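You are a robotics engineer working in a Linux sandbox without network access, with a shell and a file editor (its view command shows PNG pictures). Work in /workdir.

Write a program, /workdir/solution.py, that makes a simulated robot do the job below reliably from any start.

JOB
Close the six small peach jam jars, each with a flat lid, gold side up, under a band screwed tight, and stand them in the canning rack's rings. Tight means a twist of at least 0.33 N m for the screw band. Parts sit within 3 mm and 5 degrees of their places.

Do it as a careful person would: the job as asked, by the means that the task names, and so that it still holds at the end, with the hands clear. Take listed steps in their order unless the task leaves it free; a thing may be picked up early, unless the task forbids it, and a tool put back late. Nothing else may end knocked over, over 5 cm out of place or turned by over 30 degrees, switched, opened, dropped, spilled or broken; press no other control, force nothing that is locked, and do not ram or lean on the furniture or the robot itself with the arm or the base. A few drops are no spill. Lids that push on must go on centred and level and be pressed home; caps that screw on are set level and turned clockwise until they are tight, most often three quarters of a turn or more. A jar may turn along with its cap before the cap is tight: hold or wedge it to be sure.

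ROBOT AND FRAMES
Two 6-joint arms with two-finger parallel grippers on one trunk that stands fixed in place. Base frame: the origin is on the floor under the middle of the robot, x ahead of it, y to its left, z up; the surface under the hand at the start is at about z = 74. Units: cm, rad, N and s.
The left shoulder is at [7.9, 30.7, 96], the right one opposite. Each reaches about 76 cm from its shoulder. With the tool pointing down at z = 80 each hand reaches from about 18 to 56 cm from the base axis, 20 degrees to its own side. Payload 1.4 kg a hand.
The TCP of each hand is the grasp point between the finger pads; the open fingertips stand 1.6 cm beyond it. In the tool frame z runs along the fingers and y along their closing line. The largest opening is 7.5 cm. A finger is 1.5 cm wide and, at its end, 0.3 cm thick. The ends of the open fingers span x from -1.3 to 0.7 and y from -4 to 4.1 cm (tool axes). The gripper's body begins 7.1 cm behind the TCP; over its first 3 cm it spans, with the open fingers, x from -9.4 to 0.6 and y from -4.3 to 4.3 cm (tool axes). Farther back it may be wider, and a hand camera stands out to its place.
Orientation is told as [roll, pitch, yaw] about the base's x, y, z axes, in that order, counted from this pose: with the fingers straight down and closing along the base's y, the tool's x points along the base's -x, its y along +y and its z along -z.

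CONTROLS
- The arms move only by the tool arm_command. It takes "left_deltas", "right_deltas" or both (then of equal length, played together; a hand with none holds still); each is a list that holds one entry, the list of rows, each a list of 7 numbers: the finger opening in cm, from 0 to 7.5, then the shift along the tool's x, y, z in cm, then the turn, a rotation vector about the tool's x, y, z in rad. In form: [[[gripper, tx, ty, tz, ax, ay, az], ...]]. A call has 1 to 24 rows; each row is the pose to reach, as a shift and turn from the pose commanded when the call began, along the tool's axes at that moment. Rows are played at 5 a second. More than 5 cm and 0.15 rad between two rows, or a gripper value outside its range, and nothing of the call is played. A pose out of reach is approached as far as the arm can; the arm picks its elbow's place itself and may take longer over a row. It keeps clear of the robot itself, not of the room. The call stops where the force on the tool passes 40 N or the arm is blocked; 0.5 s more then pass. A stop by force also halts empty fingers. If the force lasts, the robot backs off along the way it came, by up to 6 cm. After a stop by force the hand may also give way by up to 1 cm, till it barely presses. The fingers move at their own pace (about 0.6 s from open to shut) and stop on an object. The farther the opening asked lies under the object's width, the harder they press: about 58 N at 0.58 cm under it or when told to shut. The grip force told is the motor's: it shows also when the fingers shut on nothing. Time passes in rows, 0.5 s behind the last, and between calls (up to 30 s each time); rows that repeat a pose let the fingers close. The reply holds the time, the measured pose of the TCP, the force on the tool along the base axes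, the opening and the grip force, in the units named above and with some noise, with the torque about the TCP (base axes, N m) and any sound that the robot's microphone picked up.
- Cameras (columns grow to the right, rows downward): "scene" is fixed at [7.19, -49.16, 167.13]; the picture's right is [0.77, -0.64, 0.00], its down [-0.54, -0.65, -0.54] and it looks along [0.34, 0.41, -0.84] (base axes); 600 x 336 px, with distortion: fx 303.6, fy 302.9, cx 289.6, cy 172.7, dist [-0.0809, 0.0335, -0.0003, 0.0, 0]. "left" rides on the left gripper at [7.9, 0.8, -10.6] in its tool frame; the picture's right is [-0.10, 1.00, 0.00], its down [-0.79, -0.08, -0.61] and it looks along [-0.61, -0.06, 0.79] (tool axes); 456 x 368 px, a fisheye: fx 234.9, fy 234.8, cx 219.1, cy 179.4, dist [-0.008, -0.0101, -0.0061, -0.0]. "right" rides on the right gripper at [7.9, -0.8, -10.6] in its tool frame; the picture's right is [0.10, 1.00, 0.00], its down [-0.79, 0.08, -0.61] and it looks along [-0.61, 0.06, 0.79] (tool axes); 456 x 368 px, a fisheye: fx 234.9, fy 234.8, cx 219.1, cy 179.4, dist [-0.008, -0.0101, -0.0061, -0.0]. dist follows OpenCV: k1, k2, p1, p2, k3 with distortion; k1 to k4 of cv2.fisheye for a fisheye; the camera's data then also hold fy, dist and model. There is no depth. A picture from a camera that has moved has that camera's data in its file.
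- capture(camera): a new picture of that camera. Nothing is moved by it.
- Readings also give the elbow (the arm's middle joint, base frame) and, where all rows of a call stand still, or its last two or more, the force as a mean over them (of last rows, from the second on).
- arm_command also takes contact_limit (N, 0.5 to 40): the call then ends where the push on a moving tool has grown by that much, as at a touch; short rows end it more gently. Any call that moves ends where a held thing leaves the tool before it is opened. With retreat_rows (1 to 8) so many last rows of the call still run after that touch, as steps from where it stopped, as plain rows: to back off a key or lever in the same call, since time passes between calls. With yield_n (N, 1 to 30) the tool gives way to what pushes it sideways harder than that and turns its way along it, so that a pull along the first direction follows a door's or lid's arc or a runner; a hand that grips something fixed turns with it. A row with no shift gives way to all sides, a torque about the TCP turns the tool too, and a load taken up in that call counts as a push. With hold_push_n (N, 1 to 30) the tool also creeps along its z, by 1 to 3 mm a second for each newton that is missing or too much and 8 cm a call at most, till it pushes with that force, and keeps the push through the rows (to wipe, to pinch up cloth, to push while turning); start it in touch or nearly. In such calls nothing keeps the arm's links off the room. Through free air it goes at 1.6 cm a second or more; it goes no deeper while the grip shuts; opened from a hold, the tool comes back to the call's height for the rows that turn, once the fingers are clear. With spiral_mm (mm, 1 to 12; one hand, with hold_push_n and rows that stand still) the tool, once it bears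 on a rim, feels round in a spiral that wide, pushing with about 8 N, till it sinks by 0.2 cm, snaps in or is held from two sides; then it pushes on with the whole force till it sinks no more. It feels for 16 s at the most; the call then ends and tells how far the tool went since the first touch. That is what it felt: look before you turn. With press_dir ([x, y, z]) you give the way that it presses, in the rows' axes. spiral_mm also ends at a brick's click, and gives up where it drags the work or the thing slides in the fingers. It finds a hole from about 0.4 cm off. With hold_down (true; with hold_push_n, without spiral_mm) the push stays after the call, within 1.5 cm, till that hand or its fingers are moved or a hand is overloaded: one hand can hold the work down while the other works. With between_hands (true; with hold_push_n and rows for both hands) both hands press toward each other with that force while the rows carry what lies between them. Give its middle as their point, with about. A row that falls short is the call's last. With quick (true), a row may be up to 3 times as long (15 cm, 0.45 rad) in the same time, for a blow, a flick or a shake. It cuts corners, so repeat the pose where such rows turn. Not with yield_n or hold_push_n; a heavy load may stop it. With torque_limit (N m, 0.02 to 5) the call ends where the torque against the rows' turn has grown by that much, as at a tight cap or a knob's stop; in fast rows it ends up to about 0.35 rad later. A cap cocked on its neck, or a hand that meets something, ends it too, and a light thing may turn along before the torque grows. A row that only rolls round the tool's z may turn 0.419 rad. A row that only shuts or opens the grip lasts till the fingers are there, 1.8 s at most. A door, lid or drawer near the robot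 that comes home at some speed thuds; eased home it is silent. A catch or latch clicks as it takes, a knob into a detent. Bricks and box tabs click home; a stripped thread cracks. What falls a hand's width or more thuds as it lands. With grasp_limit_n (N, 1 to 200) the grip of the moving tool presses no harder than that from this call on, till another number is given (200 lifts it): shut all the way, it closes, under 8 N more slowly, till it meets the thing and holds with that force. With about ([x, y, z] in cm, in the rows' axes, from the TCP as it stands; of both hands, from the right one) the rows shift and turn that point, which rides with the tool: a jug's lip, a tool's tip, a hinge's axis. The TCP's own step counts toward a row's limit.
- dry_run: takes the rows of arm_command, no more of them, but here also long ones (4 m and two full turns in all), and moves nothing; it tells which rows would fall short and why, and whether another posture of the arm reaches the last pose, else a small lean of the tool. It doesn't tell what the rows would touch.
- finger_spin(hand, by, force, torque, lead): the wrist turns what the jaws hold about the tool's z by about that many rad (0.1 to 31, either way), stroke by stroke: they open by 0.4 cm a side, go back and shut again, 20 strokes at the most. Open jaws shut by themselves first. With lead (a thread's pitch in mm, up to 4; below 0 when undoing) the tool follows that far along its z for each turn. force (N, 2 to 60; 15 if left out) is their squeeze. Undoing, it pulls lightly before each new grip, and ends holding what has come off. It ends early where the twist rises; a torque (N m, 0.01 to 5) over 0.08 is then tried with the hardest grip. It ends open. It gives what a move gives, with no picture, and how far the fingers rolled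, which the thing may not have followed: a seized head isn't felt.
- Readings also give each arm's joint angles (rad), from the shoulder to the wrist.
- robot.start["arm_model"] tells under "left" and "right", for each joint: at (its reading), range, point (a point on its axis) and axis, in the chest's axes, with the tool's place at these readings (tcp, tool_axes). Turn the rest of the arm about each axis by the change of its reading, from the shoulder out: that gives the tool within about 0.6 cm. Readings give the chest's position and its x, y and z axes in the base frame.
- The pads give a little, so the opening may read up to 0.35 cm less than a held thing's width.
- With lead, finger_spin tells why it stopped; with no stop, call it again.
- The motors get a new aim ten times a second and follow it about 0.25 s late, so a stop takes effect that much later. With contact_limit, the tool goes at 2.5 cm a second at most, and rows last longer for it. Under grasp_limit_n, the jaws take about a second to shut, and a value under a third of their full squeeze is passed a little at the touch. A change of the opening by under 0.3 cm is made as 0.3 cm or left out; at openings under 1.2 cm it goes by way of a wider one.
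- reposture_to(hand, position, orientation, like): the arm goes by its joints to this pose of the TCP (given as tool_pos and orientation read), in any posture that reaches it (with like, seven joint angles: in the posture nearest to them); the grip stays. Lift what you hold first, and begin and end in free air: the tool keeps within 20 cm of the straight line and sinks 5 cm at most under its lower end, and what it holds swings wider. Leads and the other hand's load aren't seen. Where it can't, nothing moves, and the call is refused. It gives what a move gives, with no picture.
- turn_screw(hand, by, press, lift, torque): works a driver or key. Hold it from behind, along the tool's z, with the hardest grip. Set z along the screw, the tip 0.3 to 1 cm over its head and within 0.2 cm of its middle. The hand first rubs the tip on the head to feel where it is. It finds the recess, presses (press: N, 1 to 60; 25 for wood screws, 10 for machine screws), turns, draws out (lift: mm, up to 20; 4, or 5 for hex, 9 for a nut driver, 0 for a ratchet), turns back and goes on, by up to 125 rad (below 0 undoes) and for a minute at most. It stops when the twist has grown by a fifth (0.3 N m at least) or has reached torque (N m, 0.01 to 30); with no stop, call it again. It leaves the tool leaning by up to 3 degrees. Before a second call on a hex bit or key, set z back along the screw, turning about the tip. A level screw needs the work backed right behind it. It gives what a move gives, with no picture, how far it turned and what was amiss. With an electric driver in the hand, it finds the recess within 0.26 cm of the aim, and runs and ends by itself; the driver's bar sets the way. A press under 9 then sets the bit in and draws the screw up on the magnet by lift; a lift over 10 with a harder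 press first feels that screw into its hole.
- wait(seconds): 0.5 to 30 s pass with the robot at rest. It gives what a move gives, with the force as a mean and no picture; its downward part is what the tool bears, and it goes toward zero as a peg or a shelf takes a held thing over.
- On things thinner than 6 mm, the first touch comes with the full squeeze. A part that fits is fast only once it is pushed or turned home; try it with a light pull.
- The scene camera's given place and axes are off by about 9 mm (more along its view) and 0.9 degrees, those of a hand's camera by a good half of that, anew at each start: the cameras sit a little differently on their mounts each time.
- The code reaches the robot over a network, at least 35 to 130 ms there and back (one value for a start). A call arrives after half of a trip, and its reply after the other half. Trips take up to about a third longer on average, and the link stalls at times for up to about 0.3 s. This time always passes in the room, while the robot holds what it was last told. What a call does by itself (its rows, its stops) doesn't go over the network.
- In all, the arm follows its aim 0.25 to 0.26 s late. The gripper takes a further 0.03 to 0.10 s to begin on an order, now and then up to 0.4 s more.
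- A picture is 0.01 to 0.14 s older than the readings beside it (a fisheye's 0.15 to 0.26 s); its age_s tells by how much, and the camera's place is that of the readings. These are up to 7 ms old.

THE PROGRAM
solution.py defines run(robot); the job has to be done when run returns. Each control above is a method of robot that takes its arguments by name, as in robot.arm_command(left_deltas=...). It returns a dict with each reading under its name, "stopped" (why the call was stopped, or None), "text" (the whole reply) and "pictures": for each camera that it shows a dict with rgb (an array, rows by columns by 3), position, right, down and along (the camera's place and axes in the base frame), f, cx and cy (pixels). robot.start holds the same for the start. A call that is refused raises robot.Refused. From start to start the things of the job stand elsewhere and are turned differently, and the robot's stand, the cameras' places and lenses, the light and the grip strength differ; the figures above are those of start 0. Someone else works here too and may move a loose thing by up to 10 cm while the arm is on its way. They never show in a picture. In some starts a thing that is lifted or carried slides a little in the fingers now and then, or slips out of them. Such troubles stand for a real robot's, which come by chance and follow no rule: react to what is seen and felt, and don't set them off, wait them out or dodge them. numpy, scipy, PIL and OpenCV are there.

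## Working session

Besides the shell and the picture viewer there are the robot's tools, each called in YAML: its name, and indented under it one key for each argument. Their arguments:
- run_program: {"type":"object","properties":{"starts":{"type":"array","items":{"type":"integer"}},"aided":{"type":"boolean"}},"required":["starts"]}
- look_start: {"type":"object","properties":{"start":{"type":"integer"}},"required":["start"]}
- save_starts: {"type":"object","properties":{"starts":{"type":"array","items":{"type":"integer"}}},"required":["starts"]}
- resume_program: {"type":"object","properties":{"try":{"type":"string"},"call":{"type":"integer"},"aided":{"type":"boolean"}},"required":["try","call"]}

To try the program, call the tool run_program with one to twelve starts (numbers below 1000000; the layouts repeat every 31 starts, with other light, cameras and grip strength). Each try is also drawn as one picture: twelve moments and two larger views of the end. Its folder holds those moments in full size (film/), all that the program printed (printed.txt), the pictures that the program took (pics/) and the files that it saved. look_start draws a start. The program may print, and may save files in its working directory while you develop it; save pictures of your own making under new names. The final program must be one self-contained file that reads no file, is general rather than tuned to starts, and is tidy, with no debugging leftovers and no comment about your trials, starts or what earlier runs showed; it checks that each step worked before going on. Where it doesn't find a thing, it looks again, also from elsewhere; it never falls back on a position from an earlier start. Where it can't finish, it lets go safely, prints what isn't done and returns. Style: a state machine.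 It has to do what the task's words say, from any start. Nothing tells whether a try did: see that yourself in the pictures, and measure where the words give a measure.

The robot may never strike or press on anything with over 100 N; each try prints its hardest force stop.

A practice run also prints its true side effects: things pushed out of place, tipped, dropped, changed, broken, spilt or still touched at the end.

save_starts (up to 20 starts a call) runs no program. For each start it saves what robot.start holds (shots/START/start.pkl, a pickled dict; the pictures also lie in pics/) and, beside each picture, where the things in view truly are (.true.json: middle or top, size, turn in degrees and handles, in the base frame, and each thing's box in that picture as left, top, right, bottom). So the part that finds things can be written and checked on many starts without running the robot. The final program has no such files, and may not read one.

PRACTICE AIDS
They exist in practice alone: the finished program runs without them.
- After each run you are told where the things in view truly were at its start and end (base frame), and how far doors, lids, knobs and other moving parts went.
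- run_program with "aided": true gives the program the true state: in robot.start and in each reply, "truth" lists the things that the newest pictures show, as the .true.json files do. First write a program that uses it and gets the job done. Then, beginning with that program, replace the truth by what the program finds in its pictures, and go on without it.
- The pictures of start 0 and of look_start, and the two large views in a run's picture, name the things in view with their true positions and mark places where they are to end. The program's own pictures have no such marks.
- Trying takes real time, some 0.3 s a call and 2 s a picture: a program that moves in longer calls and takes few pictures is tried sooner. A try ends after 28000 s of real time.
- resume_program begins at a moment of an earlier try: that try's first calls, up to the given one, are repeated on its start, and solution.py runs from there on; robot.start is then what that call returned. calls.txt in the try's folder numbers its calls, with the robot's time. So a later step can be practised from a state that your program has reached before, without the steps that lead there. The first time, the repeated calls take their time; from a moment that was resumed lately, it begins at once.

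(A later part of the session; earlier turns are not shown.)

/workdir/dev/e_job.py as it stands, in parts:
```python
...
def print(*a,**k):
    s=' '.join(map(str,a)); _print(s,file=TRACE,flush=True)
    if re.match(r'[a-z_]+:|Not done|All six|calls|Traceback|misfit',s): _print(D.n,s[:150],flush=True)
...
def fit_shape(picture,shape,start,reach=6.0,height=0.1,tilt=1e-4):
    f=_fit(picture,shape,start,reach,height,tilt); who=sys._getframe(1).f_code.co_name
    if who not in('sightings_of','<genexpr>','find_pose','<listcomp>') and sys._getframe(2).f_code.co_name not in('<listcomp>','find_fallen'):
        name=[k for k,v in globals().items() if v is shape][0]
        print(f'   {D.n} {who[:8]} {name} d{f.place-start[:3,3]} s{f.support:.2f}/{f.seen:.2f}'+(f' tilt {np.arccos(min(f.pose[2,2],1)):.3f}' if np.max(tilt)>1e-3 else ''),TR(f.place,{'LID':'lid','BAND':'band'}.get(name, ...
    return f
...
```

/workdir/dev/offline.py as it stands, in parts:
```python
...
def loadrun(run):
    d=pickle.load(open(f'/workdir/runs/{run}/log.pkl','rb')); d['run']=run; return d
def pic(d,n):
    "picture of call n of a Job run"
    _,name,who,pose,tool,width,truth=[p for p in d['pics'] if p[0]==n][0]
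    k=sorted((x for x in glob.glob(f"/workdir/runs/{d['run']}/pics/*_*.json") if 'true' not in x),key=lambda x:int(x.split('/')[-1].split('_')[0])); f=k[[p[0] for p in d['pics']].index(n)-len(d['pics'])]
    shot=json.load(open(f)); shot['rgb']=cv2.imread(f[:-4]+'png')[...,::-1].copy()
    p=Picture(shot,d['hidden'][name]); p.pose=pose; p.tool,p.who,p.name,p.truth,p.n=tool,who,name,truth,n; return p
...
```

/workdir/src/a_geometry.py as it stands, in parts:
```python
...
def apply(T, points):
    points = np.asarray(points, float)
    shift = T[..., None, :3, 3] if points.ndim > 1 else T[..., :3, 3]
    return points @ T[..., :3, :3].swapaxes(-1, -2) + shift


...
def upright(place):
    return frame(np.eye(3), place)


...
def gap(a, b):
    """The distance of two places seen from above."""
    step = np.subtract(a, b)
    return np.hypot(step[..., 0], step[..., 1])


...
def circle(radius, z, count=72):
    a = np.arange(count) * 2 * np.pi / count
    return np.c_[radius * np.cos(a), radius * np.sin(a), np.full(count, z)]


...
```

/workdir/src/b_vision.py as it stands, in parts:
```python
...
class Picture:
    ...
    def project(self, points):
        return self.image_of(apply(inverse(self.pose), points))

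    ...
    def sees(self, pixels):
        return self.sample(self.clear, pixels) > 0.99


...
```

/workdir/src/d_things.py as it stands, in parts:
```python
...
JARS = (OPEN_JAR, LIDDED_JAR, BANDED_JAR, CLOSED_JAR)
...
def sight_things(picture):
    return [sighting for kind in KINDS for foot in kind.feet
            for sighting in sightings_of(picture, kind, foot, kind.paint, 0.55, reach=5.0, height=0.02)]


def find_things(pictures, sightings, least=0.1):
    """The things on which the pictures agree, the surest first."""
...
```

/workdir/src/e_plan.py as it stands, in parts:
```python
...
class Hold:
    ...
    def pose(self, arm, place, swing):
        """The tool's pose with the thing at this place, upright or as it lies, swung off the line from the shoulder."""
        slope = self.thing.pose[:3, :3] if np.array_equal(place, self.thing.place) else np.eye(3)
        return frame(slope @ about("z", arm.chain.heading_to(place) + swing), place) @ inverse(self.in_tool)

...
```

run_program:
  starts: [0,2,5,9,1,4,8,10,15,16,17,19]
  aided: true

```text
start 0: the program ran to its end; ended at 386 s after 188 calls; force stops 0; side effects: none; picture: runs/058_start0/film.png
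truly, at the start (base frame, cm): canning rack middle [51.3, 3.7, 75.6], turned -88.0 degrees; small peach jam jar middle [43.5, 56.7, 78.9], turned 111.0 degrees; flat jam lid middle [42.4, -21.0, 76.0], turned -178.0 degrees; small peach jam jar middle [72.5, 40.2, 78.9], turned -143.0 degrees; flat jam lid middle [42.7, -31.0, 76.0], turned -178.0 degrees; small peach jam jar middle [37.0, 28.5, 78.9], turned 84.0 degrees; flat jam lid middle [43.0, -41.0, 76.0], turned -178.0 degrees; small peach jam jar middle [60.8, 51.6, 78.9], turned 48.0 degrees; flat jam lid middle [52.4, -20.7, 76.0], turned -178.0 degrees; small peach jam jar middle [49.4, 27.3, 78.9], turned 119.0 degrees; flat jam lid middle [52.7, -30.7, 76.0], turned -178.0 degrees; small peach jam jar middle [61.7, 30.3, 78.9], turned -105.0 degrees; flat jam lid middle [53.0, -40.7, 76.0], turned -178.0 degrees; screw band middle [31.4, -6.5, 74.8], turned 176.0 degrees; screw band middle [52.5, 40.7, 74.8], turned 164.0 degrees; screw band middle [31.6, -17.4, 74.8], turned 177.0 degrees
truly, at the end (base frame, cm): canning rack middle [51.4, 3.7, 75.6], turned -89.0 degrees; small peach jam jar middle [43.5, 56.7, 78.9], turned 111.0 degrees; flat jam lid middle [42.4, -21.0, 76.0], turned -178.0 degrees; small peach jam jar middle [72.5, 40.2, 78.9], turned -143.0 degrees; flat jam lid middle [42.7, -31.0, 76.0], turned -178.0 degrees; small peach jam jar middle [55.6, 7.9, 82.1], turned 62.0 degrees; flat jam lid middle [43.0, -41.0, 76.0], turned -178.0 degrees; small peach jam jar middle [60.8, 51.6, 78.9], turned 48.0 degrees; flat jam lid middle [52.4, -20.7, 76.0], turned -178.0 degrees; small peach jam jar middle [49.4, 27.3, 78.9], turned 119.0 degrees; flat jam lid middle [52.7, -30.7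, 76.0], turned -178.0 degrees; small peach jam jar middle [61.7, 30.3, 78.9], turned -105.0 degrees; flat jam lid middle [53.0, -40.7, 76.0], turned -178.0 degrees; screw band middle [31.4, -6.5, 74.8], turned 176.0 degrees; screw band middle [52.5, 40.7, 74.8], turned 164.0 degrees; screw band middle [31.6, -17.4, 74.8], turned 177.0 degrees
58 x: drop open jar [55.73  7.57 79.69] off ring 3.7
182 x: surveyed [] 1
182 x: true [55.85  7.94 82.1 ] 0 off ring 4.1
184 x: close 184
186 x: close 186
188 x: close 188
188 calls 188 setbacks 0 cpu 22

start 2: the program ran to its end; ended at 400 s after 193 calls; force stops 0; side effects: none; picture: runs/058_start2/film.png
truly, at the start (base frame, cm): canning rack middle [44.7, 15.6, 75.6], turned -7.0 degrees; small peach jam jar middle [62.7, 56.6, 78.9], turned -141.0 degrees; flat jam lid middle [48.5, -8.3, 76.0], turned 171.0 degrees; small peach jam jar middle [42.8, 59.6, 78.9], turned 41.0 degrees; flat jam lid middle [46.9, -18.1, 76.0], turned 171.0 degrees; small peach jam jar middle [41.0, 32.4, 78.9], turned -174.0 degrees; flat jam lid middle [45.3, -28.0, 76.0], turned 171.0 degrees; small peach jam jar middle [48.9, 48.2, 78.9], turned 90.0 degrees; flat jam lid middle [58.4, -9.9, 76.0], turned 171.0 degrees; small peach jam jar middle [61.7, 33.9, 78.9], turned -87.0 degrees; flat jam lid middle [56.8, -19.8, 76.0], turned 171.0 degrees; small peach jam jar middle [52.4, 35.7, 78.9], turned 82.0 degrees; flat jam lid middle [55.1, -29.6, 76.0], turned 171.0 degrees; screw band middle [33.2, -6.1, 74.8], turned -104.0 degrees; screw band middle [30.2, 32.2, 74.8], turned -79.0 degrees; screw band middle [31.2, -26.3, 74.8], turned -179.0 degrees
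truly, at the end (base frame, cm): canning rack middle [44.7, 15.6, 75.6], turned -7.0 degrees; small peach jam jar middle [62.7, 56.6, 78.9], turned -141.0 degrees; flat jam lid middle [48.5, -8.3, 76.0], turned 171.0 degrees; small peach jam jar middle [42.8, 59.6, 78.9], turned 41.0 degrees; flat jam lid middle [46.9, -18.1, 76.0], turned 171.0 degrees; small peach jam jar middle [38.4, 13.1, 82.1], turned 153.0 degrees; flat jam lid middle [45.3, -28.0, 76.0], turned 171.0 degrees; small peach jam jar middle [48.9, 48.2, 78.9], turned 90.0 degrees; flat jam lid middle [58.4, -9.9, 76.0], turned 171.0 degrees; small peach jam jar middle [61.7, 33.9, 78.9], turned -87.0 degrees; flat jam lid middle [56.8, -19.8, 76.0], turned 171.0 degrees; small peach jam jar middle [52.4, 35.7, 78.9], turned 82.0 degrees; flat jam lid middle [55.1, -29.6, 76.0], turned 171.0 degrees; screw band middle [33.2, -6.1, 74.8], turned -104.0 degrees; screw band middle [30.2, 32.2, 74.8], turned -79.0 degrees; screw band middle [31.2, -26.3, 74.8], turned -179.0 degrees
57 x: drop open jar [37.65 13.11 80.76] off ring 3.9
187 x: surveyed [('open jar', array([51.38, 35.96, 74.  ]), False)] 1
187 x: true [37.7  13.22 82.1 ] 0 off ring 4.0
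189 x: close 189
191 x: close 191
193 x: close 193
193 calls 193 setbacks 0 cpu 26

start 5: the program ran to its end; ended at 311 s after 151 calls; force stops 0; side effects: none; picture: runs/058_start5/film.png
truly, at the start (base frame, cm): canning rack middle [48.6, 8.7, 75.6], turned -89.0 degrees; small peach jam jar middle [51.3, 44.0, 78.9], turned 32.0 degrees; flat jam lid middle [44.2, -16.8, 76.0], turned 176.0 degrees; small peach jam jar middle [30.8, 16.5, 78.9], turned -146.0 degrees; flat jam lid middle [43.5, -26.8, 76.0], turned 176.0 degrees; small peach jam jar middle [63.6, 18.4, 78.9], turned -176.0 degrees; flat jam lid middle [42.7, -36.8, 76.0], turned 176.0 degrees; small peach jam jar middle [65.2, 59.5, 78.9], turned 154.0 degrees; flat jam lid middle [54.2, -17.6, 76.0], turned 176.0 degrees; small peach jam jar middle [63.3, 33.3, 78.9], turned 124.0 degrees; flat jam lid middle [53.5, -27.5, 76.0], turned 176.0 degrees; small peach jam jar middle [48.8, 30.9, 78.9], turned -163.0 degrees; flat jam lid middle [52.7, -37.5, 76.0], turned 176.0 degrees; screw band middle [30.5, -8.2, 74.8], turned 151.0 degrees; screw band middle [32.0, 28.4, 74.8], turned -8.0 degrees; screw band middle [30.5, -22.0, 74.8], turned 100.0 degrees
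truly, at the end (base frame, cm): canning rack middle [48.6, 8.7, 75.6], turned -89.0 degrees; small peach jam jar middle [51.3, 44.0, 78.9], turned 32.0 degrees; flat jam lid middle [44.2, -16.8, 76.0], turned 176.0 degrees; small peach jam jar middle [65.7, 1.2, 77.3], turned -133.0 degrees; flat jam lid middle [43.5, -26.8, 76.0], turned 176.0 degrees; small peach jam jar middle [63.6, 18.4, 78.9], turned -176.0 degrees; flat jam lid middle [42.7, -36.8, 76.0], turned 176.0 degrees; small peach jam jar middle [65.2, 59.5, 78.9], turned 154.0 degrees; flat jam lid middle [54.2, -17.6, 76.0], turned 176.0 degrees; small peach jam jar middle [63.3, 33.3, 78.9], turned 124.0 degrees; flat jam lid middle [53.5, -27.5, 76.0], turned 176.0 degrees; small peach jam jar middle [48.8, 30.9, 78.9], turned -163.0 degrees; flat jam lid middle [52.7, -37.5, 76.0], turned 176.0 degrees; screw band middle [30.5, -8.2, 74.8], turned 151.0 degrees; screw band middle [32.0, 28.4, 74.8], turned -8.0 degrees; screw band middle [30.5, -22.0, 74.8], turned 100.0 degrees
60 x: drop open jar [57.02  6.5  80.1 ] off ring 4.0
144 x: surveyed [('open jar', array([64.14, 18.85, 74.  ]), False), ('open jar', array([66.64,  1.3 , 74.  ]), True)] 0
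144 x: true [66.31  1.65 77.3 ] 88 off ring 12.3
146 x: close 146
148 x: close 148
151 x: close 151
151 calls 151 setbacks 0 cpu 15

start 9: the program ran to its end; ended at 213 s after 107 calls; force stops 0; side effects: none; picture: runs/058_start9/film.png
truly, at the start (base frame, cm): canning rack middle [50.4, 9.1, 75.6], turned -91.0 degrees; small peach jam jar middle [46.2, 53.7, 78.9], turned 160.0 degrees; flat jam lid middle [47.3, -13.7, 76.0], turned 178.0 degrees; small peach jam jar middle [43.6, 42.7, 78.9], turned -171.0 degrees; flat jam lid middle [47.0, -23.7, 76.0], turned 178.0 degrees; small peach jam jar middle [48.2, 32.6, 78.9], turned 177.0 degrees; flat jam lid middle [46.6, -33.6, 76.0], turned 178.0 degrees; small peach jam jar middle [70.9, 57.5, 78.9], turned 153.0 degrees; flat jam lid middle [57.3, -14.0, 76.0], turned 178.0 degrees; small peach jam jar middle [57.1, 44.9, 78.9], turned -96.0 degrees; flat jam lid middle [56.9, -24.0, 76.0], turned 178.0 degrees; small peach jam jar middle [33.3, 13.0, 78.9], turned -115.0 degrees; flat jam lid middle [56.6, -34.0, 76.0], turned 178.0 degrees; screw band middle [28.0, -14.3, 74.8], turned -142.0 degrees; screw band middle [33.3, 27.9, 74.8], turned 178.0 degrees; screw band middle [33.0, 0.6, 74.8], turned -133.0 degrees
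truly, at the end (base frame, cm): canning rack middle [50.4, 9.1, 75.6], turned -91.0 degrees; small peach jam jar middle [46.2, 53.7, 78.9], turned 160.0 degrees; flat jam lid middle [47.3, -13.7, 76.0], turned 178.0 degrees; small peach jam jar middle [43.6, 42.7, 78.9], turned -171.0 degrees; flat jam lid middle [47.0, -23.7, 76.0], turned 178.0 degrees; small peach jam jar middle [48.2, 32.6, 78.9], turned 177.0 degrees; flat jam lid middle [46.6, -33.6, 76.0], turned 178.0 degrees; small peach jam jar middle [70.9, 57.5, 78.9], turned 153.0 degrees; flat jam lid middle [57.3, -14.0, 76.0], turned 178.0 degrees; small peach jam jar middle [57.1, 44.9, 78.9], turned -96.0 degrees; flat jam lid middle [56.9, -24.0, 76.0], turned 178.0 degrees; small peach jam jar middle [51.4, 13.2, 80.0], turned -125.0 degrees; flat jam lid middle [56.6, -34.0, 76.0], turned 178.0 degrees; screw band middle [33.3, 27.9, 74.8], turned 178.0 degrees; screw band middle [33.0, 0.6, 74.8], turned -133.0 degrees; screw band middle [28.8, 37.7, 74.8], turned 176.0 degrees
58 x: drop open jar [45.2  16.55 80.95] off ring 2.9
101 x: surveyed [('open jar', array([50.36, 12.97, 74.  ]), False)] 0
101 x: true [49.65 13.62 80.  ] 56 off ring 5.7
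103 x: close 103
105 x: close 105
107 x: close 107
107 calls 107 setbacks 0 cpu 9

start 1: the program ran to its end; ended at 450 s after 232 calls; force stops 0; side effects: none; picture: runs/058_start1/film.png
truly, at the start (base frame, cm): canning rack middle [55.3, 13.9, 75.6], turned -92.0 degrees; small peach jam jar middle [48.9, 67.7, 78.9], turned -177.0 degrees; flat jam lid middle [49.9, -12.9, 76.0], turned -157.0 degrees; small peach jam jar middle [56.4, 49.6, 78.9], turned 75.0 degrees; flat jam lid middle [53.9, -22.1, 76.0], turned -157.0 degrees; small peach jam jar middle [35.6, 18.1, 78.9], turned -60.0 degrees; flat jam lid middle [57.8, -31.3, 76.0], turned -157.0 degrees; small peach jam jar middle [63.6, 64.4, 78.9], turned 80.0 degrees; flat jam lid middle [59.1, -8.9, 76.0], turned -157.0 degrees; small peach jam jar middle [62.0, 37.5, 78.9], turned -158.0 degrees; flat jam lid middle [63.1, -18.1, 76.0], turned -157.0 degrees; small peach jam jar middle [52.2, 37.4, 78.9], turned -3.0 degrees; flat jam lid middle [67.0, -27.3, 76.0], turned -157.0 degrees; screw band middle [35.5, -8.3, 74.8], turned 175.0 degrees; screw band middle [35.9, 33.7, 74.8], turned -51.0 degrees; screw band middle [38.0, 2.0, 74.8], turned 16.0 degrees
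truly, at the end (base frame, cm): canning rack middle [55.3, 13.8, 75.6], turned -92.0 degrees; small peach jam jar middle [48.9, 67.7, 78.9], turned -177.0 degrees; flat jam lid middle [47.3, 13.4, 87.0], turned 125.0 degrees; small peach jam jar middle [56.4, 49.6, 78.9], turned 75.0 degrees; flat jam lid middle [53.9, -22.1, 76.0], turned -157.0 degrees; small peach jam jar middle [47.3, 13.4, 82.1], turned -164.0 degrees; flat jam lid middle [57.8, -31.3, 76.0], turned -157.0 degrees; small peach jam jar middle [63.6, 64.4, 78.9], turned 80.0 degrees; flat jam lid middle [59.1, -8.9, 76.0], turned -157.0 degrees; small peach jam jar middle [62.0, 37.5, 78.9], turned -158.0 degrees; flat jam lid middle [63.1, -18.1, 76.0], turned -157.0 degrees; small peach jam jar middle [52.2, 37.4, 78.9], turned -3.0 degrees; flat jam lid middle [67.0, -27.3, 76.0], turned -157.0 degrees; screw band middle [35.5, -8.3, 74.8], turned 175.0 degrees; screw band middle [35.9, 33.7, 74.8], turned -51.0 degrees; screw band middle [38.0, 2.0, 74.8], turned 16.0 degrees
182 x: drop closed jar [47.63 15.15 79.63] off ring 2.8
226 x: surveyed [('closed jar', array([48.61, 12.89, 74.  ]), False)] 0
226 x: true [47.21 13.8  82.1 ] 0 off ring 3.3
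228 x: close 228
230 x: close 230
232 x: close 232
232 calls 232 setbacks 0 cpu 10

start 4: the program ran to its end; ended at 634 s after 324 calls; force stops 0; side effects: none; picture: runs/058_start4/film.png
truly, at the start (base frame, cm): canning rack middle [52.5, 9.8, 75.6], turned -93.0 degrees; small peach jam jar middle [45.2, 34.0, 78.9], turned 19.0 degrees; flat jam lid middle [52.4, -13.7, 76.0], turned 177.0 degrees; small peach jam jar middle [45.4, 47.3, 78.9], turned -166.0 degrees; flat jam lid middle [51.8, -23.7, 76.0], turned 177.0 degrees; small peach jam jar middle [30.8, 47.1, 78.9], turned -111.0 degrees; flat jam lid middle [51.2, -33.7, 76.0], turned 177.0 degrees; small peach jam jar middle [61.4, 34.0, 78.9], turned -175.0 degrees; flat jam lid middle [62.4, -14.3, 76.0], turned 177.0 degrees; small peach jam jar middle [72.3, 44.3, 78.9], turned -103.0 degrees; flat jam lid middle [61.8, -24.3, 76.0], turned 177.0 degrees; small peach jam jar middle [29.2, 33.1, 78.9], turned 6.0 degrees; flat jam lid middle [61.2, -34.3, 76.0], turned 177.0 degrees; screw band middle [31.2, -8.4, 74.8], turned -150.0 degrees; screw band middle [31.2, 13.0, 74.8], turned 23.0 degrees; screw band middle [38.0, -41.6, 74.8], turned -1.0 degrees
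truly, at the end (base frame, cm): canning rack middle [52.5, 9.8, 75.6], turned -93.0 degrees; small peach jam jar middle [45.2, 34.0, 78.9], turned 19.0 degrees; flat jam lid middle [52.4, -13.7, 76.0], turned 177.0 degrees; small peach jam jar middle [45.4, 47.3, 78.9], turned -166.0 degrees; flat jam lid middle [51.8, -23.7, 76.0], turned 177.0 degrees; small peach jam jar middle [30.8, 47.1, 78.9], turned -111.0 degrees; small peach jam jar middle [61.4, 34.0, 78.9], turned -175.0 degrees; flat jam lid middle [62.4, -14.3, 76.0], turned 177.0 degrees; small peach jam jar middle [72.3, 44.3, 78.9], turned -103.0 degrees; small peach jam jar middle [56.2, -0.6, 80.5], turned 96.0 degrees; flat jam lid middle [61.2, -34.3, 76.0], turned 177.0 degrees; screw band middle [31.2, -8.4, 74.8], turned -150.0 degrees; screw band middle [31.2, 13.0, 74.8], turned 23.0 degrees; screw band middle [38.0, -41.6, 74.8], turned -1.0 degrees; screw band middle [32.1, 59.3, 74.8], turned 114.0 degrees; screw band middle [60.7, -0.9, 80.8], turned -79.0 degrees
190 x: drop closed jar [49.14 -0.76 80.28] off ring 3.4
315 x: surveyed [('open jar', array([57.07, -0.51, 74.55]), False)] 0
315 x: true [55.   -0.34 80.5 ] 87 off ring 0.8
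318 x: close 318
321 x: close 321
324 x: close 324
324 calls 324 setbacks 0 cpu 33

start 8: the program ran to its end; ended at 533 s after 264 calls; force stops 0; side effects: none; picture: runs/058_start8/film.png
truly, at the start (base frame, cm): canning rack middle [44.8, 2.9, 75.6], turned 179.0 degrees; small peach jam jar middle [50.6, 56.9, 78.9], turned -178.0 degrees; flat jam lid middle [49.8, -22.8, 76.0], turned -158.0 degrees; small peach jam jar middle [51.6, 36.7, 78.9], turned -120.0 degrees; flat jam lid middle [53.5, -32.1, 76.0], turned -158.0 degrees; small peach jam jar middle [66.0, 32.6, 78.9], turned -88.0 degrees; flat jam lid middle [57.2, -41.3, 76.0], turned -158.0 degrees; small peach jam jar middle [72.4, 43.9, 78.9], turned -59.0 degrees; flat jam lid middle [59.1, -19.1, 76.0], turned -158.0 degrees; small peach jam jar middle [47.8, 20.1, 78.9], turned -139.0 degrees; flat jam lid middle [62.8, -28.3, 76.0], turned -158.0 degrees; small peach jam jar middle [62.5, 20.0, 78.9], turned 151.0 degrees; flat jam lid middle [66.5, -37.6, 76.0], turned -158.0 degrees; screw band middle [39.1, -16.0, 74.8], turned -180.0 degrees; screw band middle [36.2, 29.5, 74.8], turned 84.0 degrees; screw band middle [38.6, -26.7, 74.8], turned 154.0 degrees
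truly, at the end (base frame, cm): canning rack middle [44.8, 2.9, 75.6], turned 179.0 degrees; small peach jam jar middle [50.6, 56.9, 78.9], turned -178.0 degrees; flat jam lid middle [58.3, 3.2, 82.4], turned 178.0 degrees; small peach jam jar middle [51.6, 36.7, 78.9], turned -120.0 degrees; flat jam lid middle [53.5, -32.1, 76.0], turned -158.0 degrees; small peach jam jar middle [66.0, 32.6, 78.9], turned -88.0 degrees; flat jam lid middle [57.2, -41.3, 76.0], turned -158.0 degrees; small peach jam jar middle [72.4, 43.9, 78.9], turned -59.0 degrees; flat jam lid middle [59.1, -19.1, 76.0], turned -158.0 degrees; small peach jam jar middle [55.6, 6.2, 79.7], turned 142.0 degrees; flat jam lid middle [62.8, -28.3, 76.0], turned -158.0 degrees; small peach jam jar middle [62.5, 20.0, 78.9], turned 151.0 degrees; flat jam lid middle [66.5, -37.6, 76.0], turned -158.0 degrees; screw band middle [39.1, -16.0, 74.8], turned -180.0 degrees; screw band middle [36.2, 29.5, 74.8], turned 84.0 degrees; screw band middle [58.1, 3.4, 82.3], turned -136.0 degrees
169 x: drop closed jar [52.36  9.19 80.12] off ring 2.4
257 x: surveyed [('closed jar', array([55.27,  6.23, 74.  ]), True)] 0
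257 x: true [55.26  6.33 79.7 ] 55 off ring 1.7
259 x: close 259
261 x: close 261
264 x: close 264
264 calls 264 setbacks 0 cpu 15

start 10: the program ran to its end; ended at 593 s after 298 calls; force stops 0; side effects: none; picture: runs/058_start10/film.png
truly, at the start (base frame, cm): canning rack middle [43.4, 9.0, 75.6], turned -1.0 degrees; small peach jam jar middle [46.5, 52.9, 78.9], turned -151.0 degrees; flat jam lid middle [44.4, -18.7, 76.0], turned 167.0 degrees; small peach jam jar middle [42.9, 37.3, 78.9], turned -178.0 degrees; flat jam lid middle [42.1, -28.4, 76.0], turned 167.0 degrees; small peach jam jar middle [46.3, 27.1, 78.9], turned 88.0 degrees; flat jam lid middle [39.9, -38.2, 76.0], turned 167.0 degrees; small peach jam jar middle [65.9, 47.4, 78.9], turned -37.0 degrees; flat jam lid middle [54.1, -20.9, 76.0], turned 167.0 degrees; small peach jam jar middle [52.5, 39.9, 78.9], turned 180.0 degrees; flat jam lid middle [51.9, -30.6, 76.0], turned 167.0 degrees; small peach jam jar middle [62.9, 28.5, 78.9], turned -150.0 degrees; flat jam lid middle [49.7, -40.4, 76.0], turned 167.0 degrees; screw band middle [27.4, -8.0, 74.8], turned 34.0 degrees; screw band middle [33.3, 24.0, 74.8], turned -175.0 degrees; screw band middle [48.2, -7.7, 74.8], turned 157.0 degrees
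truly, at the end (base frame, cm): canning rack middle [43.3, 9.0, 75.6], turned -1.0 degrees; small peach jam jar middle [46.5, 52.9, 78.9], turned -151.0 degrees; flat jam lid middle [44.3, -18.7, 76.0], turned 167.0 degrees; small peach jam jar middle [42.9, 37.3, 78.9], turned -178.0 degrees; flat jam lid middle [42.1, -28.4, 76.0], turned 167.0 degrees; small peach jam jar middle [48.1, 3.6, 80.4], turned -102.0 degrees; flat jam lid middle [43.4, 4.6, 80.6], turned 78.0 degrees; flat jam lid middle [54.1, -20.9, 76.0], turned 167.0 degrees; small peach jam jar middle [52.5, 39.9, 78.9], turned 180.0 degrees; flat jam lid middle [51.9, -30.6, 76.0], turned 167.0 degrees; small peach jam jar middle [62.9, 28.5, 78.9], turned -150.0 degrees; flat jam lid middle [49.7, -40.4, 76.0], turned 167.0 degrees; screw band middle [27.4, -8.0, 74.8], turned 34.0 degrees; screw band middle [33.3, 24.0, 74.8], turned -175.0 degrees; screw band middle [48.2, -7.7, 74.8], turned 157.0 degrees; screw band middle [31.1, 34.6, 74.8], turned 100.0 degrees
167 x: drop closed jar [54.35  3.88 80.93] off ring 2.3
292 x: surveyed [('open jar', array([48.78,  3.6 , 74.  ]), False)] 0
292 x: true [47.2   3.77 80.4 ] 88 off ring 4.8
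294 x: close 294
296 x: close 296
298 x: close 298
298 calls 298 setbacks 0 cpu 32

start 15: the program ran to its end; ended at 610 s after 305 calls; force stops 0; side effects: none; picture: runs/058_start15/film.png
truly, at the start (base frame, cm): canning rack middle [49.8, 19.9, 75.6], turned -94.0 degrees; small peach jam jar middle [57.7, 56.9, 78.9], turned -162.0 degrees; flat jam lid middle [48.1, -5.6, 76.0], turned -174.0 degrees; small peach jam jar middle [66.1, 68.0, 78.9], turned 38.0 degrees; flat jam lid middle [49.1, -15.5, 76.0], turned -174.0 degrees; small peach jam jar middle [31.0, 12.6, 78.9], turned 126.0 degrees; flat jam lid middle [50.2, -25.5, 76.0], turned -174.0 degrees; small peach jam jar middle [59.6, 44.1, 78.9], turned -22.0 degrees; flat jam lid middle [58.0, -4.5, 76.0], turned -174.0 degrees; small peach jam jar middle [46.7, 70.5, 78.9], turned -176.0 degrees; flat jam lid middle [59.1, -14.5, 76.0], turned -174.0 degrees; small peach jam jar middle [39.0, 46.3, 78.9], turned 41.0 degrees; flat jam lid middle [60.2, -24.4, 76.0], turned -174.0 degrees; screw band middle [32.6, -0.3, 74.8], turned -48.0 degrees; screw band middle [30.4, 29.8, 74.8], turned 28.0 degrees; screw band middle [37.1, -13.4, 74.8], turned 178.0 degrees
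truly, at the end (base frame, cm): canning rack middle [49.8, 19.9, 75.6], turned -94.0 degrees; small peach jam jar middle [57.7, 56.9, 78.9], turned -162.0 degrees; flat jam lid middle [48.2, -5.7, 76.0], turned -174.0 degrees; small peach jam jar middle [66.1, 68.0, 78.9], turned 38.0 degrees; flat jam lid middle [49.2, -15.7, 76.0], turned -174.0 degrees; small peach jam jar middle [55.8, 1.2, 77.4], turned 94.0 degrees; flat jam lid middle [60.7, 1.5, 77.6], turned -93.0 degrees; small peach jam jar middle [59.6, 44.1, 78.9], turned -22.0 degrees; flat jam lid middle [66.1, -9.1, 74.2], turned 153.0 degrees; small peach jam jar middle [46.7, 70.5, 78.9], turned -176.0 degrees; flat jam lid middle [58.4, -15.6, 76.0], turned 170.0 degrees; small peach jam jar middle [39.0, 46.3, 78.9], turned 41.0 degrees; flat jam lid middle [60.2, -24.6, 76.0], turned -174.0 degrees; screw band middle [32.6, -0.3, 74.8], turned -48.0 degrees; screw band middle [30.4, 29.8, 74.8], turned 28.0 degrees; screw band middle [37.1, -13.4, 74.8], turned 178.0 degrees
173 x: drop closed jar [48.19  8.15 79.5 ] off ring 4.2
298 x: surveyed [('open jar', array([54.83, -1.01, 74.  ]), False)] 0
298 x: true [56.45  1.38 77.4 ] 87 off ring 8.9
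300 x: close 300
302 x: close 302
305 x: close 305
305 calls 305 setbacks 0 cpu 33

start 16: the program ran to its end; ended at 547 s after 263 calls; force stops 0; side effects: none; picture: runs/058_start16/film.png
truly, at the start (base frame, cm): canning rack middle [43.9, 4.8, 75.6], turned -90.0 degrees; small peach jam jar middle [47.7, 55.6, 78.9], turned 179.0 degrees; flat jam lid middle [43.4, -19.0, 76.0], turned -174.0 degrees; small peach jam jar middle [63.6, 48.6, 78.9], turned 21.0 degrees; flat jam lid middle [44.5, -29.0, 76.0], turned -174.0 degrees; small peach jam jar middle [41.7, 45.5, 78.9], turned -113.0 degrees; flat jam lid middle [45.5, -38.9, 76.0], turned -174.0 degrees; small peach jam jar middle [62.3, 24.8, 78.9], turned 83.0 degrees; flat jam lid middle [53.4, -18.0, 76.0], turned -174.0 degrees; small peach jam jar middle [53.4, 40.2, 78.9], turned 1.0 degrees; flat jam lid middle [54.4, -27.9, 76.0], turned -174.0 degrees; small peach jam jar middle [45.9, 28.0, 78.9], turned 179.0 degrees; flat jam lid middle [55.5, -37.9, 76.0], turned -174.0 degrees; screw band middle [29.9, -17.4, 74.8], turned -166.0 degrees; screw band middle [27.6, -4.0, 74.8], turned -49.0 degrees; screw band middle [29.5, -28.3, 74.8], turned 3.0 degrees
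truly, at the end (base frame, cm): canning rack middle [44.0, 4.8, 75.6], turned -90.0 degrees; small peach jam jar middle [47.7, 55.6, 78.9], turned 179.0 degrees; flat jam lid middle [43.4, -19.0, 76.0], turned -174.0 degrees; small peach jam jar middle [63.6, 48.6, 78.9], turned 21.0 degrees; flat jam lid middle [53.5, 1.8, 82.5], turned 156.0 degrees; small peach jam jar middle [41.7, 45.5, 78.9], turned -113.0 degrees; flat jam lid middle [45.5, -38.9, 76.0], turned -174.0 degrees; small peach jam jar middle [62.3, 24.8, 78.9], turned 83.0 degrees; flat jam lid middle [53.4, -18.0, 76.0], turned -174.0 degrees; small peach jam jar middle [53.4, 40.2, 78.9], turned 1.0 degrees; flat jam lid middle [54.4, -27.9, 76.0], turned -174.0 degrees; small peach jam jar middle [50.1, 3.9, 79.6], turned 51.0 degrees; flat jam lid middle [55.5, -37.9, 76.0], turned -174.0 degrees; screw band middle [29.9, -17.4, 74.8], turned -166.0 degrees; screw band middle [27.6, -4.0, 74.8], turned -49.0 degrees; screw band middle [53.2, 2.0, 82.3], turned 68.0 degrees
169 x: drop closed jar [45.09  6.71 80.02] off ring 4.0
256 x: surveyed [('closed jar', array([50.2 ,  4.23, 74.  ]), True)] 0
256 x: true [50.22  4.42 79.6 ] 54 off ring 1.7
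258 x: close 258
260 x: close 260
263 x: close 263
263 calls 263 setbacks 0 cpu 17

start 17: the program ran to its end; ended at 513 s after 261 calls; force stops 0; side effects: none; picture: runs/058_start17/film.png
truly, at the start (base frame, cm): canning rack middle [48.5, -0.9, 75.6], turned -89.0 degrees; small peach jam jar middle [50.4, 42.5, 78.9], turned 120.0 degrees; flat jam lid middle [50.6, -25.9, 76.0], turned 179.0 degrees; small peach jam jar middle [39.0, 30.4, 78.9], turned 72.0 degrees; flat jam lid middle [50.6, -35.9, 76.0], turned 179.0 degrees; small peach jam jar middle [64.6, 28.1, 78.9], turned 172.0 degrees; flat jam lid middle [50.5, -45.9, 76.0], turned 179.0 degrees; small peach jam jar middle [67.4, 42.9, 78.9], turned -19.0 degrees; flat jam lid middle [60.6, -26.0, 76.0], turned 179.0 degrees; small peach jam jar middle [52.2, 31.0, 78.9], turned -179.0 degrees; flat jam lid middle [60.6, -36.0, 76.0], turned 179.0 degrees; small peach jam jar middle [53.3, 21.9, 78.9], turned 178.0 degrees; flat jam lid middle [60.5, -46.0, 76.0], turned 179.0 degrees; screw band middle [32.1, -11.8, 74.8], turned 25.0 degrees; screw band middle [32.9, 1.8, 74.8], turned -178.0 degrees; screw band middle [38.8, -26.6, 74.8], turned -96.0 degrees
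truly, at the end (base frame, cm): canning rack middle [48.4, -0.9, 75.6], turned -89.0 degrees; small peach jam jar middle [50.4, 42.5, 78.9], turned 120.0 degrees; flat jam lid middle [48.7, 6.8, 80.7], turned 24.0 degrees; small peach jam jar middle [50.3, 2.2, 80.4], turned -157.0 degrees; flat jam lid middle [50.6, -35.9, 76.0], turned 179.0 degrees; small peach jam jar middle [64.6, 28.1, 78.9], turned 172.0 degrees; flat jam lid middle [50.5, -45.9, 76.0], turned 179.0 degrees; small peach jam jar middle [67.4, 42.9, 78.9], turned -19.0 degrees; flat jam lid middle [60.6, -26.0, 76.0], turned 179.0 degrees; small peach jam jar middle [52.2, 31.0, 78.9], turned -179.0 degrees; flat jam lid middle [60.6, -36.0, 76.0], turned 179.0 degrees; small peach jam jar middle [53.3, 21.9, 78.9], turned 178.0 degrees; flat jam lid middle [60.5, -46.0, 76.0], turned 179.0 degrees; screw band middle [32.1, -11.8, 74.8], turned 25.0 degrees; screw band middle [32.9, 1.8, 74.8], turned -178.0 degrees; screw band middle [38.8, -26.6, 74.8], turned -96.0 degrees
168 x: drop closed jar [53.87 -3.87 80.45] off ring 3.3
255 x: surveyed [('closed jar', array([51.96,  2.16, 74.  ]), True)] 0
255 x: true [50.43  2.45 80.4 ] 87 off ring 4.3
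257 x: close 257
259 x: close 259
261 x: close 261
261 calls 261 setbacks 0 cpu 17

start 19: the program ran to its end; ended at 599 s after 305 calls; force stops 0; side effects: none; picture: runs/058_start19/film.png
truly, at the start (base frame, cm): canning rack middle [44.1, -2.1, 75.6], turned 179.0 degrees; small peach jam jar middle [50.7, 34.9, 78.9], turned 179.0 degrees; flat jam lid middle [55.5, -25.9, 76.0], turned -180.0 degrees; small peach jam jar middle [67.5, 27.9, 78.9], turned 145.0 degrees; flat jam lid middle [55.6, -35.9, 76.0], turned -180.0 degrees; small peach jam jar middle [47.3, 14.2, 78.9], turned -160.0 degrees; flat jam lid middle [55.6, -45.9, 76.0], turned -180.0 degrees; small peach jam jar middle [77.9, 36.0, 78.9], turned 86.0 degrees; flat jam lid middle [65.5, -25.9, 76.0], turned -180.0 degrees; small peach jam jar middle [56.7, 46.8, 78.9], turned 103.0 degrees; flat jam lid middle [65.6, -35.9, 76.0], turned -180.0 degrees; small peach jam jar middle [32.9, 29.5, 78.9], turned 11.0 degrees; flat jam lid middle [65.6, -45.9, 76.0], turned -180.0 degrees; screw band middle [36.8, -19.4, 74.8], turned -7.0 degrees; screw band middle [34.1, 16.5, 74.8], turned 24.0 degrees; screw band middle [35.8, -38.5, 74.8], turned 171.0 degrees
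truly, at the end (base frame, cm): canning rack middle [44.1, -2.1, 75.6], turned 179.0 degrees; small peach jam jar middle [50.7, 34.9, 78.9], turned 179.0 degrees; flat jam lid middle [42.2, 5.0, 87.0], turned 110.0 degrees; small peach jam jar middle [67.5, 27.9, 78.9], turned 145.0 degrees; flat jam lid middle [55.6, -35.9, 76.0], turned -180.0 degrees; small peach jam jar middle [42.2, 5.0, 82.1], turned 89.0 degrees; flat jam lid middle [55.6, -45.9, 76.0], turned -180.0 degrees; small peach jam jar middle [77.9, 36.0, 78.9], turned 86.0 degrees; flat jam lid middle [65.5, -25.9, 76.0], turned -180.0 degrees; small peach jam jar middle [56.7, 46.8, 78.9], turned 103.0 degrees; flat jam lid middle [65.6, -35.9, 76.0], turned -180.0 degrees; small peach jam jar middle [32.9, 29.5, 78.9], turned 11.0 degrees; flat jam lid middle [65.6, -45.9, 76.0], turned -180.0 degrees; screw band middle [36.8, -19.4, 74.8], turned -7.0 degrees; screw band middle [34.1, 16.5, 74.8], turned 24.0 degrees; screw band middle [42.2, 5.0, 86.6], turned -134.0 degrees
170 x: drop closed jar [41.96  5.16 79.92] off ring 3.1
299 x: surveyed [('closed jar', array([43.61,  6.  , 74.  ]), False)] 0
299 x: true [41.98  5.13 82.1 ] 0 off ring 3.0
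301 x: close 301
303 x: close 303
305 x: close 305
305 calls 305 setbacks 0 cpu 22
```

```bash
cd /workdir; cat tmp/vv.py | head -12; sed -n '/def loadrun/,/def job_at/p' dev/offline.py | head -30; python tmp/vv.py 1 100,40,340,260 058_start4:318 058_start10:294 058_start8:259 058_start9:103 058_start1:228 058_start15:300 058_start17:257 058_start0:184
```

```text
# vv.py scale box run:n run:n ...
exec(open('dev/offline.py').read())
s=int(sys.argv[1]); box=None if sys.argv[2]=='-' else tuple(map(int,sys.argv[2].split(',')))
ims=[show(pic(loadrun(a.split(':')[0]),int(a.split(':')[1])),[],s,box) for a in sys.argv[3:]]
per=max(1,1400//ims[0].shape[1]); ims+=[0*ims[0]]*(-len(ims)%per if len(ims)>per else 0)
cv2.imwrite('tmp/a.png',np.vstack([np.hstack(ims[i:i+per]) for i in range(0,len(ims),per)]))
def loadrun(run):
    d=pickle.load(open(f'/workdir/runs/{run}/log.pkl','rb')); d['run']=run; return d
def pic(d,n):
    "picture of call n of a Job run"
    _,name,who,pose,tool,width,truth=[p for p in d['pics'] if p[0]==n][0]
    k=sorted((x for x in glob.glob(f"/workdir/runs/{d['run']}/pics/*_*.json") if 'true' not in x),key=lambda x:int(x.split('/')[-1].split('_')[0])); f=k[[p[0] for p in d['pics']].index(n)-len(d['pics'])]
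    shot=json.load(open(f)); shot['rgb']=cv2.imread(f[:-4]+'png')[...,::-1].copy()
    p=Picture(shot,d['hidden'][name]); p.pose=pose; p.tool,p.who,p.name,p.truth,p.n=tool,who,name,truth,n; return p
def show(p,items=(),s=2,box=None):
    im=cv2.resize(p.rgb[...,::-1],None,fx=s,fy=s,interpolation=cv2.INTER_CUBIC)
    for shape,pose in items: draw(p,shape,pose if np.ndim(pose)==2 else upright(np.array(pose,float)),im,s)
    return im if box is None else im[box[1]*s:box[3]*s,box[0]*s:box[2]*s]
def truepos(d,p,key,near):
    L=[apply(d['M'],[*t['centre'][:2],t['foot_top_z'][0]]) for t in p.truth if key in t['name']]; return min(L,key=lambda c:gap(c,near))
def arms_of(run):
    d=loadrun(run); c=pickle.load(open(f"/workdir/cache/{run.split('start')[1]}.pkl",'rb')); link=Link(FakeRobot(c['start'])); A={h:Arm(link,h) for h in('left','right')}
    for h,a in A.items(): a.chain.offsets,a.chain.base,a.mount,a.hidden=c[h]
    return d,c,link,A
def job_at(run,n=None):
```

View /workdir/tmp/a.png

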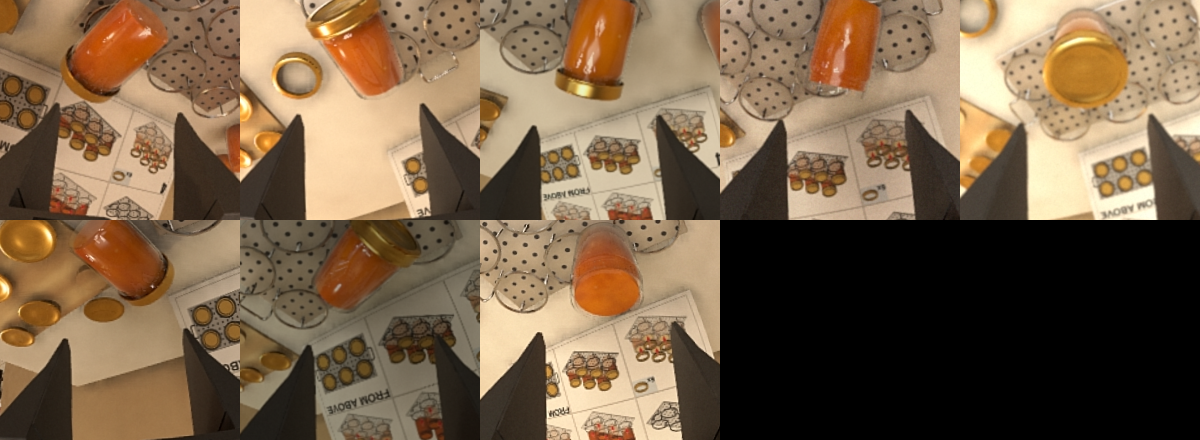

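```bash
cd /workdir && cat > tmp/upset.py <<'EOF'
exec(open('dev/offline.py').read())
def surveys(d):
    "for each survey: its first call and its pictures"
    marks=sorted(d['chk']); out=[]
    for n,n2 in zip(marks,marks[1:]+[99999]):
        if d['chk'][n][0]=='survey': out.append((n,[p[0] for p in d['pics'] if n<p[0]<=n2 and p[2]=='overview']))
    return out
def true_jars(d,P):
    L={}
    for p in P:
        for t in p.truth or []:
            if 'jam jar' in t['name']: c=apply(d['M'],t['centre']); L[tuple(np.round(c/2))]=(c,t['tilt'])
    return list(L.values())
def stand_score(P,kind,place):
    shown=[p for p in P if p.sees(p.project(place+circle(3.6,9.5,8))).all()]
    shown=sorted(shown,key=lambda p:gap(p.pose[:3,3],place))[:4]
    F=[fit_shape(p,kind.shape,upright(place),reach=6.0,height=0.4) for p in shown]
    return [(round(f.support,2),round(f.place[2]-place[2],1),round(float(gap(f.place,place)),1)) for f in F]
if __name__=='__main__':
  for run in sys.argv[1:]:
    d=loadrun(run); S=surveys(d)
    for n,ns in S[-1:] if run[:3]=='058' else S[1:]:
        P=[pic(d,k) for k in ns[:18]]; T=true_jars(d,P)
        for t in find_things(P,[s for p in P for s in sight_things(p)]):
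            if t.kind in JARS:
                c,tilt=min(T,key=lambda x:gap(x[0],t.place)); bad=tilt>10 or c[2]>80.5
                if bad or run[:3]!='058': print(run[-7:],n,'BAD' if bad else 'ok',t.kind.name[:6],t.place[2],'%.1f'%gap(c,t.place),' '.join('%.2f/%.1f/%.1f'%x for x in stand_score(P,t.kind,t.place)))
EOF
(python tmp/upset.py 058_start{0,2,5,9,1,4,8,10,15,16,17,19} > tmp/u1.txt 2>&1 &  python tmp/upset.py 057_start{93,95,96,98,99,100,102,104,105,107,109,111} > tmp/u2.txt 2>&1; wait); cat tmp/u1.txt; wc -l tmp/u2.txt; python - <<'EOF'
import numpy as np,collections
R=collections.defaultdict(list)
for l in open('/workdir/tmp/u2.txt'):
    w=l.split(); f=[tuple(map(float,x.split('/'))) for x in w if x.count('/')==2]
    if not f: print(l); continue
    R[w[3]].append((max([s for s,z,g in f if abs(z)<1.0] or [0]),np.median([abs(z) for s,z,g in f]),l.strip()))
for k,v in R.items():
    print(k,len(v),np.percentile([x[0] for x in v],[0,2,10,50]),np.percentile([x[1] for x in v],[50,90,100]))
    for x in sorted(v)[:3]: print('   ',x[2])
EOF
```

```text
_start9 63 BAD open j 74.0 1.0 0.37/0.0/0.5 0.51/-0.1/0.8 0.78/0.2/0.3
_start1 188 BAD jar wi 74.0 1.7 0.71/0.2/0.1 0.34/-0.0/1.4 0.27/0.0/0.2 0.21/-0.0/1.2
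137 tmp/u2.txt
start93 221 ok jar wi 74.0 0.1 

open 41 [0.82  0.852 0.9   0.95 ] [0.1 0.1 0.1]
    tart111 380 ok open j 74.0 0.3 0.82/-0.0/0.2 0.77/-0.1/0.1 0.75/0.0/0.3 0.71/0.0/0.7
    start98 141 ok open j 74.0 0.1 0.80/-0.2/0.3 0.70/-0.1/0.1 0.86/-0.1/0.1 0.73/-0.0/0.2
    tart102 817 ok open j 74.0 0.7 0.84/-0.1/0.3 0.88/-0.1/0.2 0.87/-0.0/0.8
closed 91 [0.71 0.71 0.77 0.84] [0.15 0.25 0.4 ]
    tart107 1560 ok closed 74.55 0.1 0.71/-0.0/0.1 0.71/0.0/0.2 0.48/-0.1/0.7 0.52/-0.1/0.7
    tart109 1083 ok closed 74.55 0.3 0.62/0.1/0.2 0.71/-0.1/0.2 0.64/-0.3/0.3 0.55/-0.1/0.3
    tart107 1560 ok closed 74.55 0.1 0.70/0.1/0.2 0.71/-0.2/0.0 0.65/-0.3/0.2 0.57/-0.3/0.4
jar 4 [0.92   0.9212 0.926  0.945 ] [0.125 0.15  0.15 ]
    tart107 433 ok jar wi 74.0 0.3 0.92/-0.1/0.0 0.73/-0.0/0.2 0.81/-0.2/0.2 0.63/-0.2/0.3
    tart107 700 ok jar wi 74.0 0.2 0.94/-0.1/0.1 0.79/-0.1/0.3 0.79/-0.2/0.2 0.63/-0.2/0.4
    start98 141 ok jar wi 74.0 0.2 0.95/-0.1/0.1 0.81/-0.1/0.0 0.81/-0.1/0.1 0.80/-0.1/0.1
```

```bash
cd /workdir && sed -i 's/P=\[pic(d,k) for k in ns\[:18\]\]/P=[pic(d,k) for k in ns]/' tmp/upset.py && (python tmp/upset.py 058_start{0,2,5,9,1,4,8,10,15,16,17,19} 056_start63 | grep BAD > tmp/u1.txt 2>&1 &  python tmp/upset.py 055_start{63,65,67,70,71,72,74,78,79,81,106} > tmp/u3.txt 2>&1; wait); cat tmp/u1.txt; grep BAD tmp/u3.txt; python - <<'EOF'
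import numpy as np,collections
R=collections.defaultdict(list)
for l in [*open('/workdir/tmp/u2.txt'),*open('/workdir/tmp/u3.txt')]:
    w=l.split(); f=[tuple(map(float,x.split('/'))) for x in w if x.count('/')==2]
    if not f or 'BAD' in l: continue
    R[w[3]].append((np.mean([s*(abs(z)<1) for s,z,g in f[:3]]),len(f),l.strip()))
for k,v in R.items():
    print(k,len(v),np.percentile([x[0] for x in v],[0,2,10,50]).round(2),collections.Counter(x[1] for x in v))
    for x in sorted(v)[:2]: print('   ',x[2])
EOF
```

```text
_start9 63 BAD open j 74.0 1.0 0.37/0.0/0.5 0.51/-0.1/0.8 0.78/0.2/0.3
_start1 188 BAD jar wi 74.0 1.7 0.71/0.2/0.1 0.34/-0.0/1.4 0.27/0.0/0.2 0.21/-0.0/1.2
_start4 196 BAD open j 74.0 2.1 0.43/0.0/0.8 0.63/-0.1/0.5 0.40/-0.0/0.5 0.59/-0.1/0.2
start10 173 BAD open j 74.0 1.6 0.45/-0.0/0.5 0.58/0.1/0.6 0.62/-0.0/0.4 0.60/-0.0/0.7
start15 178 BAD open j 74.0 2.9 0.51/-0.0/0.6 0.24/-0.0/0.9 0.25/-0.0/0.9 0.63/-0.1/0.1
start19 176 BAD closed 74.55 1.8 0.62/-0.0/0.1 0.32/-0.3/0.6 0.22/0.0/0.6 0.65/0.3/0.1
start63 670 BAD jar wi 74.0 4.5 0.60/-0.0/0.2 0.36/-0.1/0.1 0.16/-0.0/1.1 0.48/0.0/0.4
start63 717 BAD jar wi 74.0 4.3 0.62/0.1/0.0 0.36/0.1/0.2 0.18/0.0/1.1
start63 764 BAD jar wi 74.0 5.2 0.46/-0.1/0.4 0.28/-0.1/0.7 0.13/-0.0/0.1 0.25/-0.0/0.4
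open 62 [0.77 0.77 0.79 0.86] Counter({4: 47, 3: 14, 2: 1})
    tart106 89 ok open j 74.0 0.2 0.78/0.3/0.1 0.86/-0.1/0.0 0.66/0.0/0.1 0.73/0.0/0.1
    tart106 89 ok open j 74.0 0.3 0.74/-0.1/0.3 0.74/-0.1/0.1 0.84/0.1/0.2 0.87/0.0/0.5
closed 177 [0.63 0.66 0.69 0.76] Counter({4: 160, 3: 16, 2: 1})
    start72 1356 ok closed 74.55 0.2 0.69/-0.1/0.1 0.57/0.1/0.3 0.64/-0.1/0.3 0.83/-0.5/0.6
    tart107 1560 ok closed 74.55 0.1 0.71/-0.0/0.1 0.71/0.0/0.2 0.48/-0.1/0.7 0.52/-0.1/0.7
jar 5 [0.82 0.82 0.83 0.86] Counter({4: 5})
    tart107 433 ok jar wi 74.0 0.3 0.92/-0.1/0.0 0.73/-0.0/0.2 0.81/-0.2/0.2 0.63/-0.2/0.3
    tart107 700 ok jar wi 74.0 0.2 0.94/-0.1/0.1 0.79/-0.1/0.3 0.79/-0.2/0.2 0.63/-0.2/0.4
```

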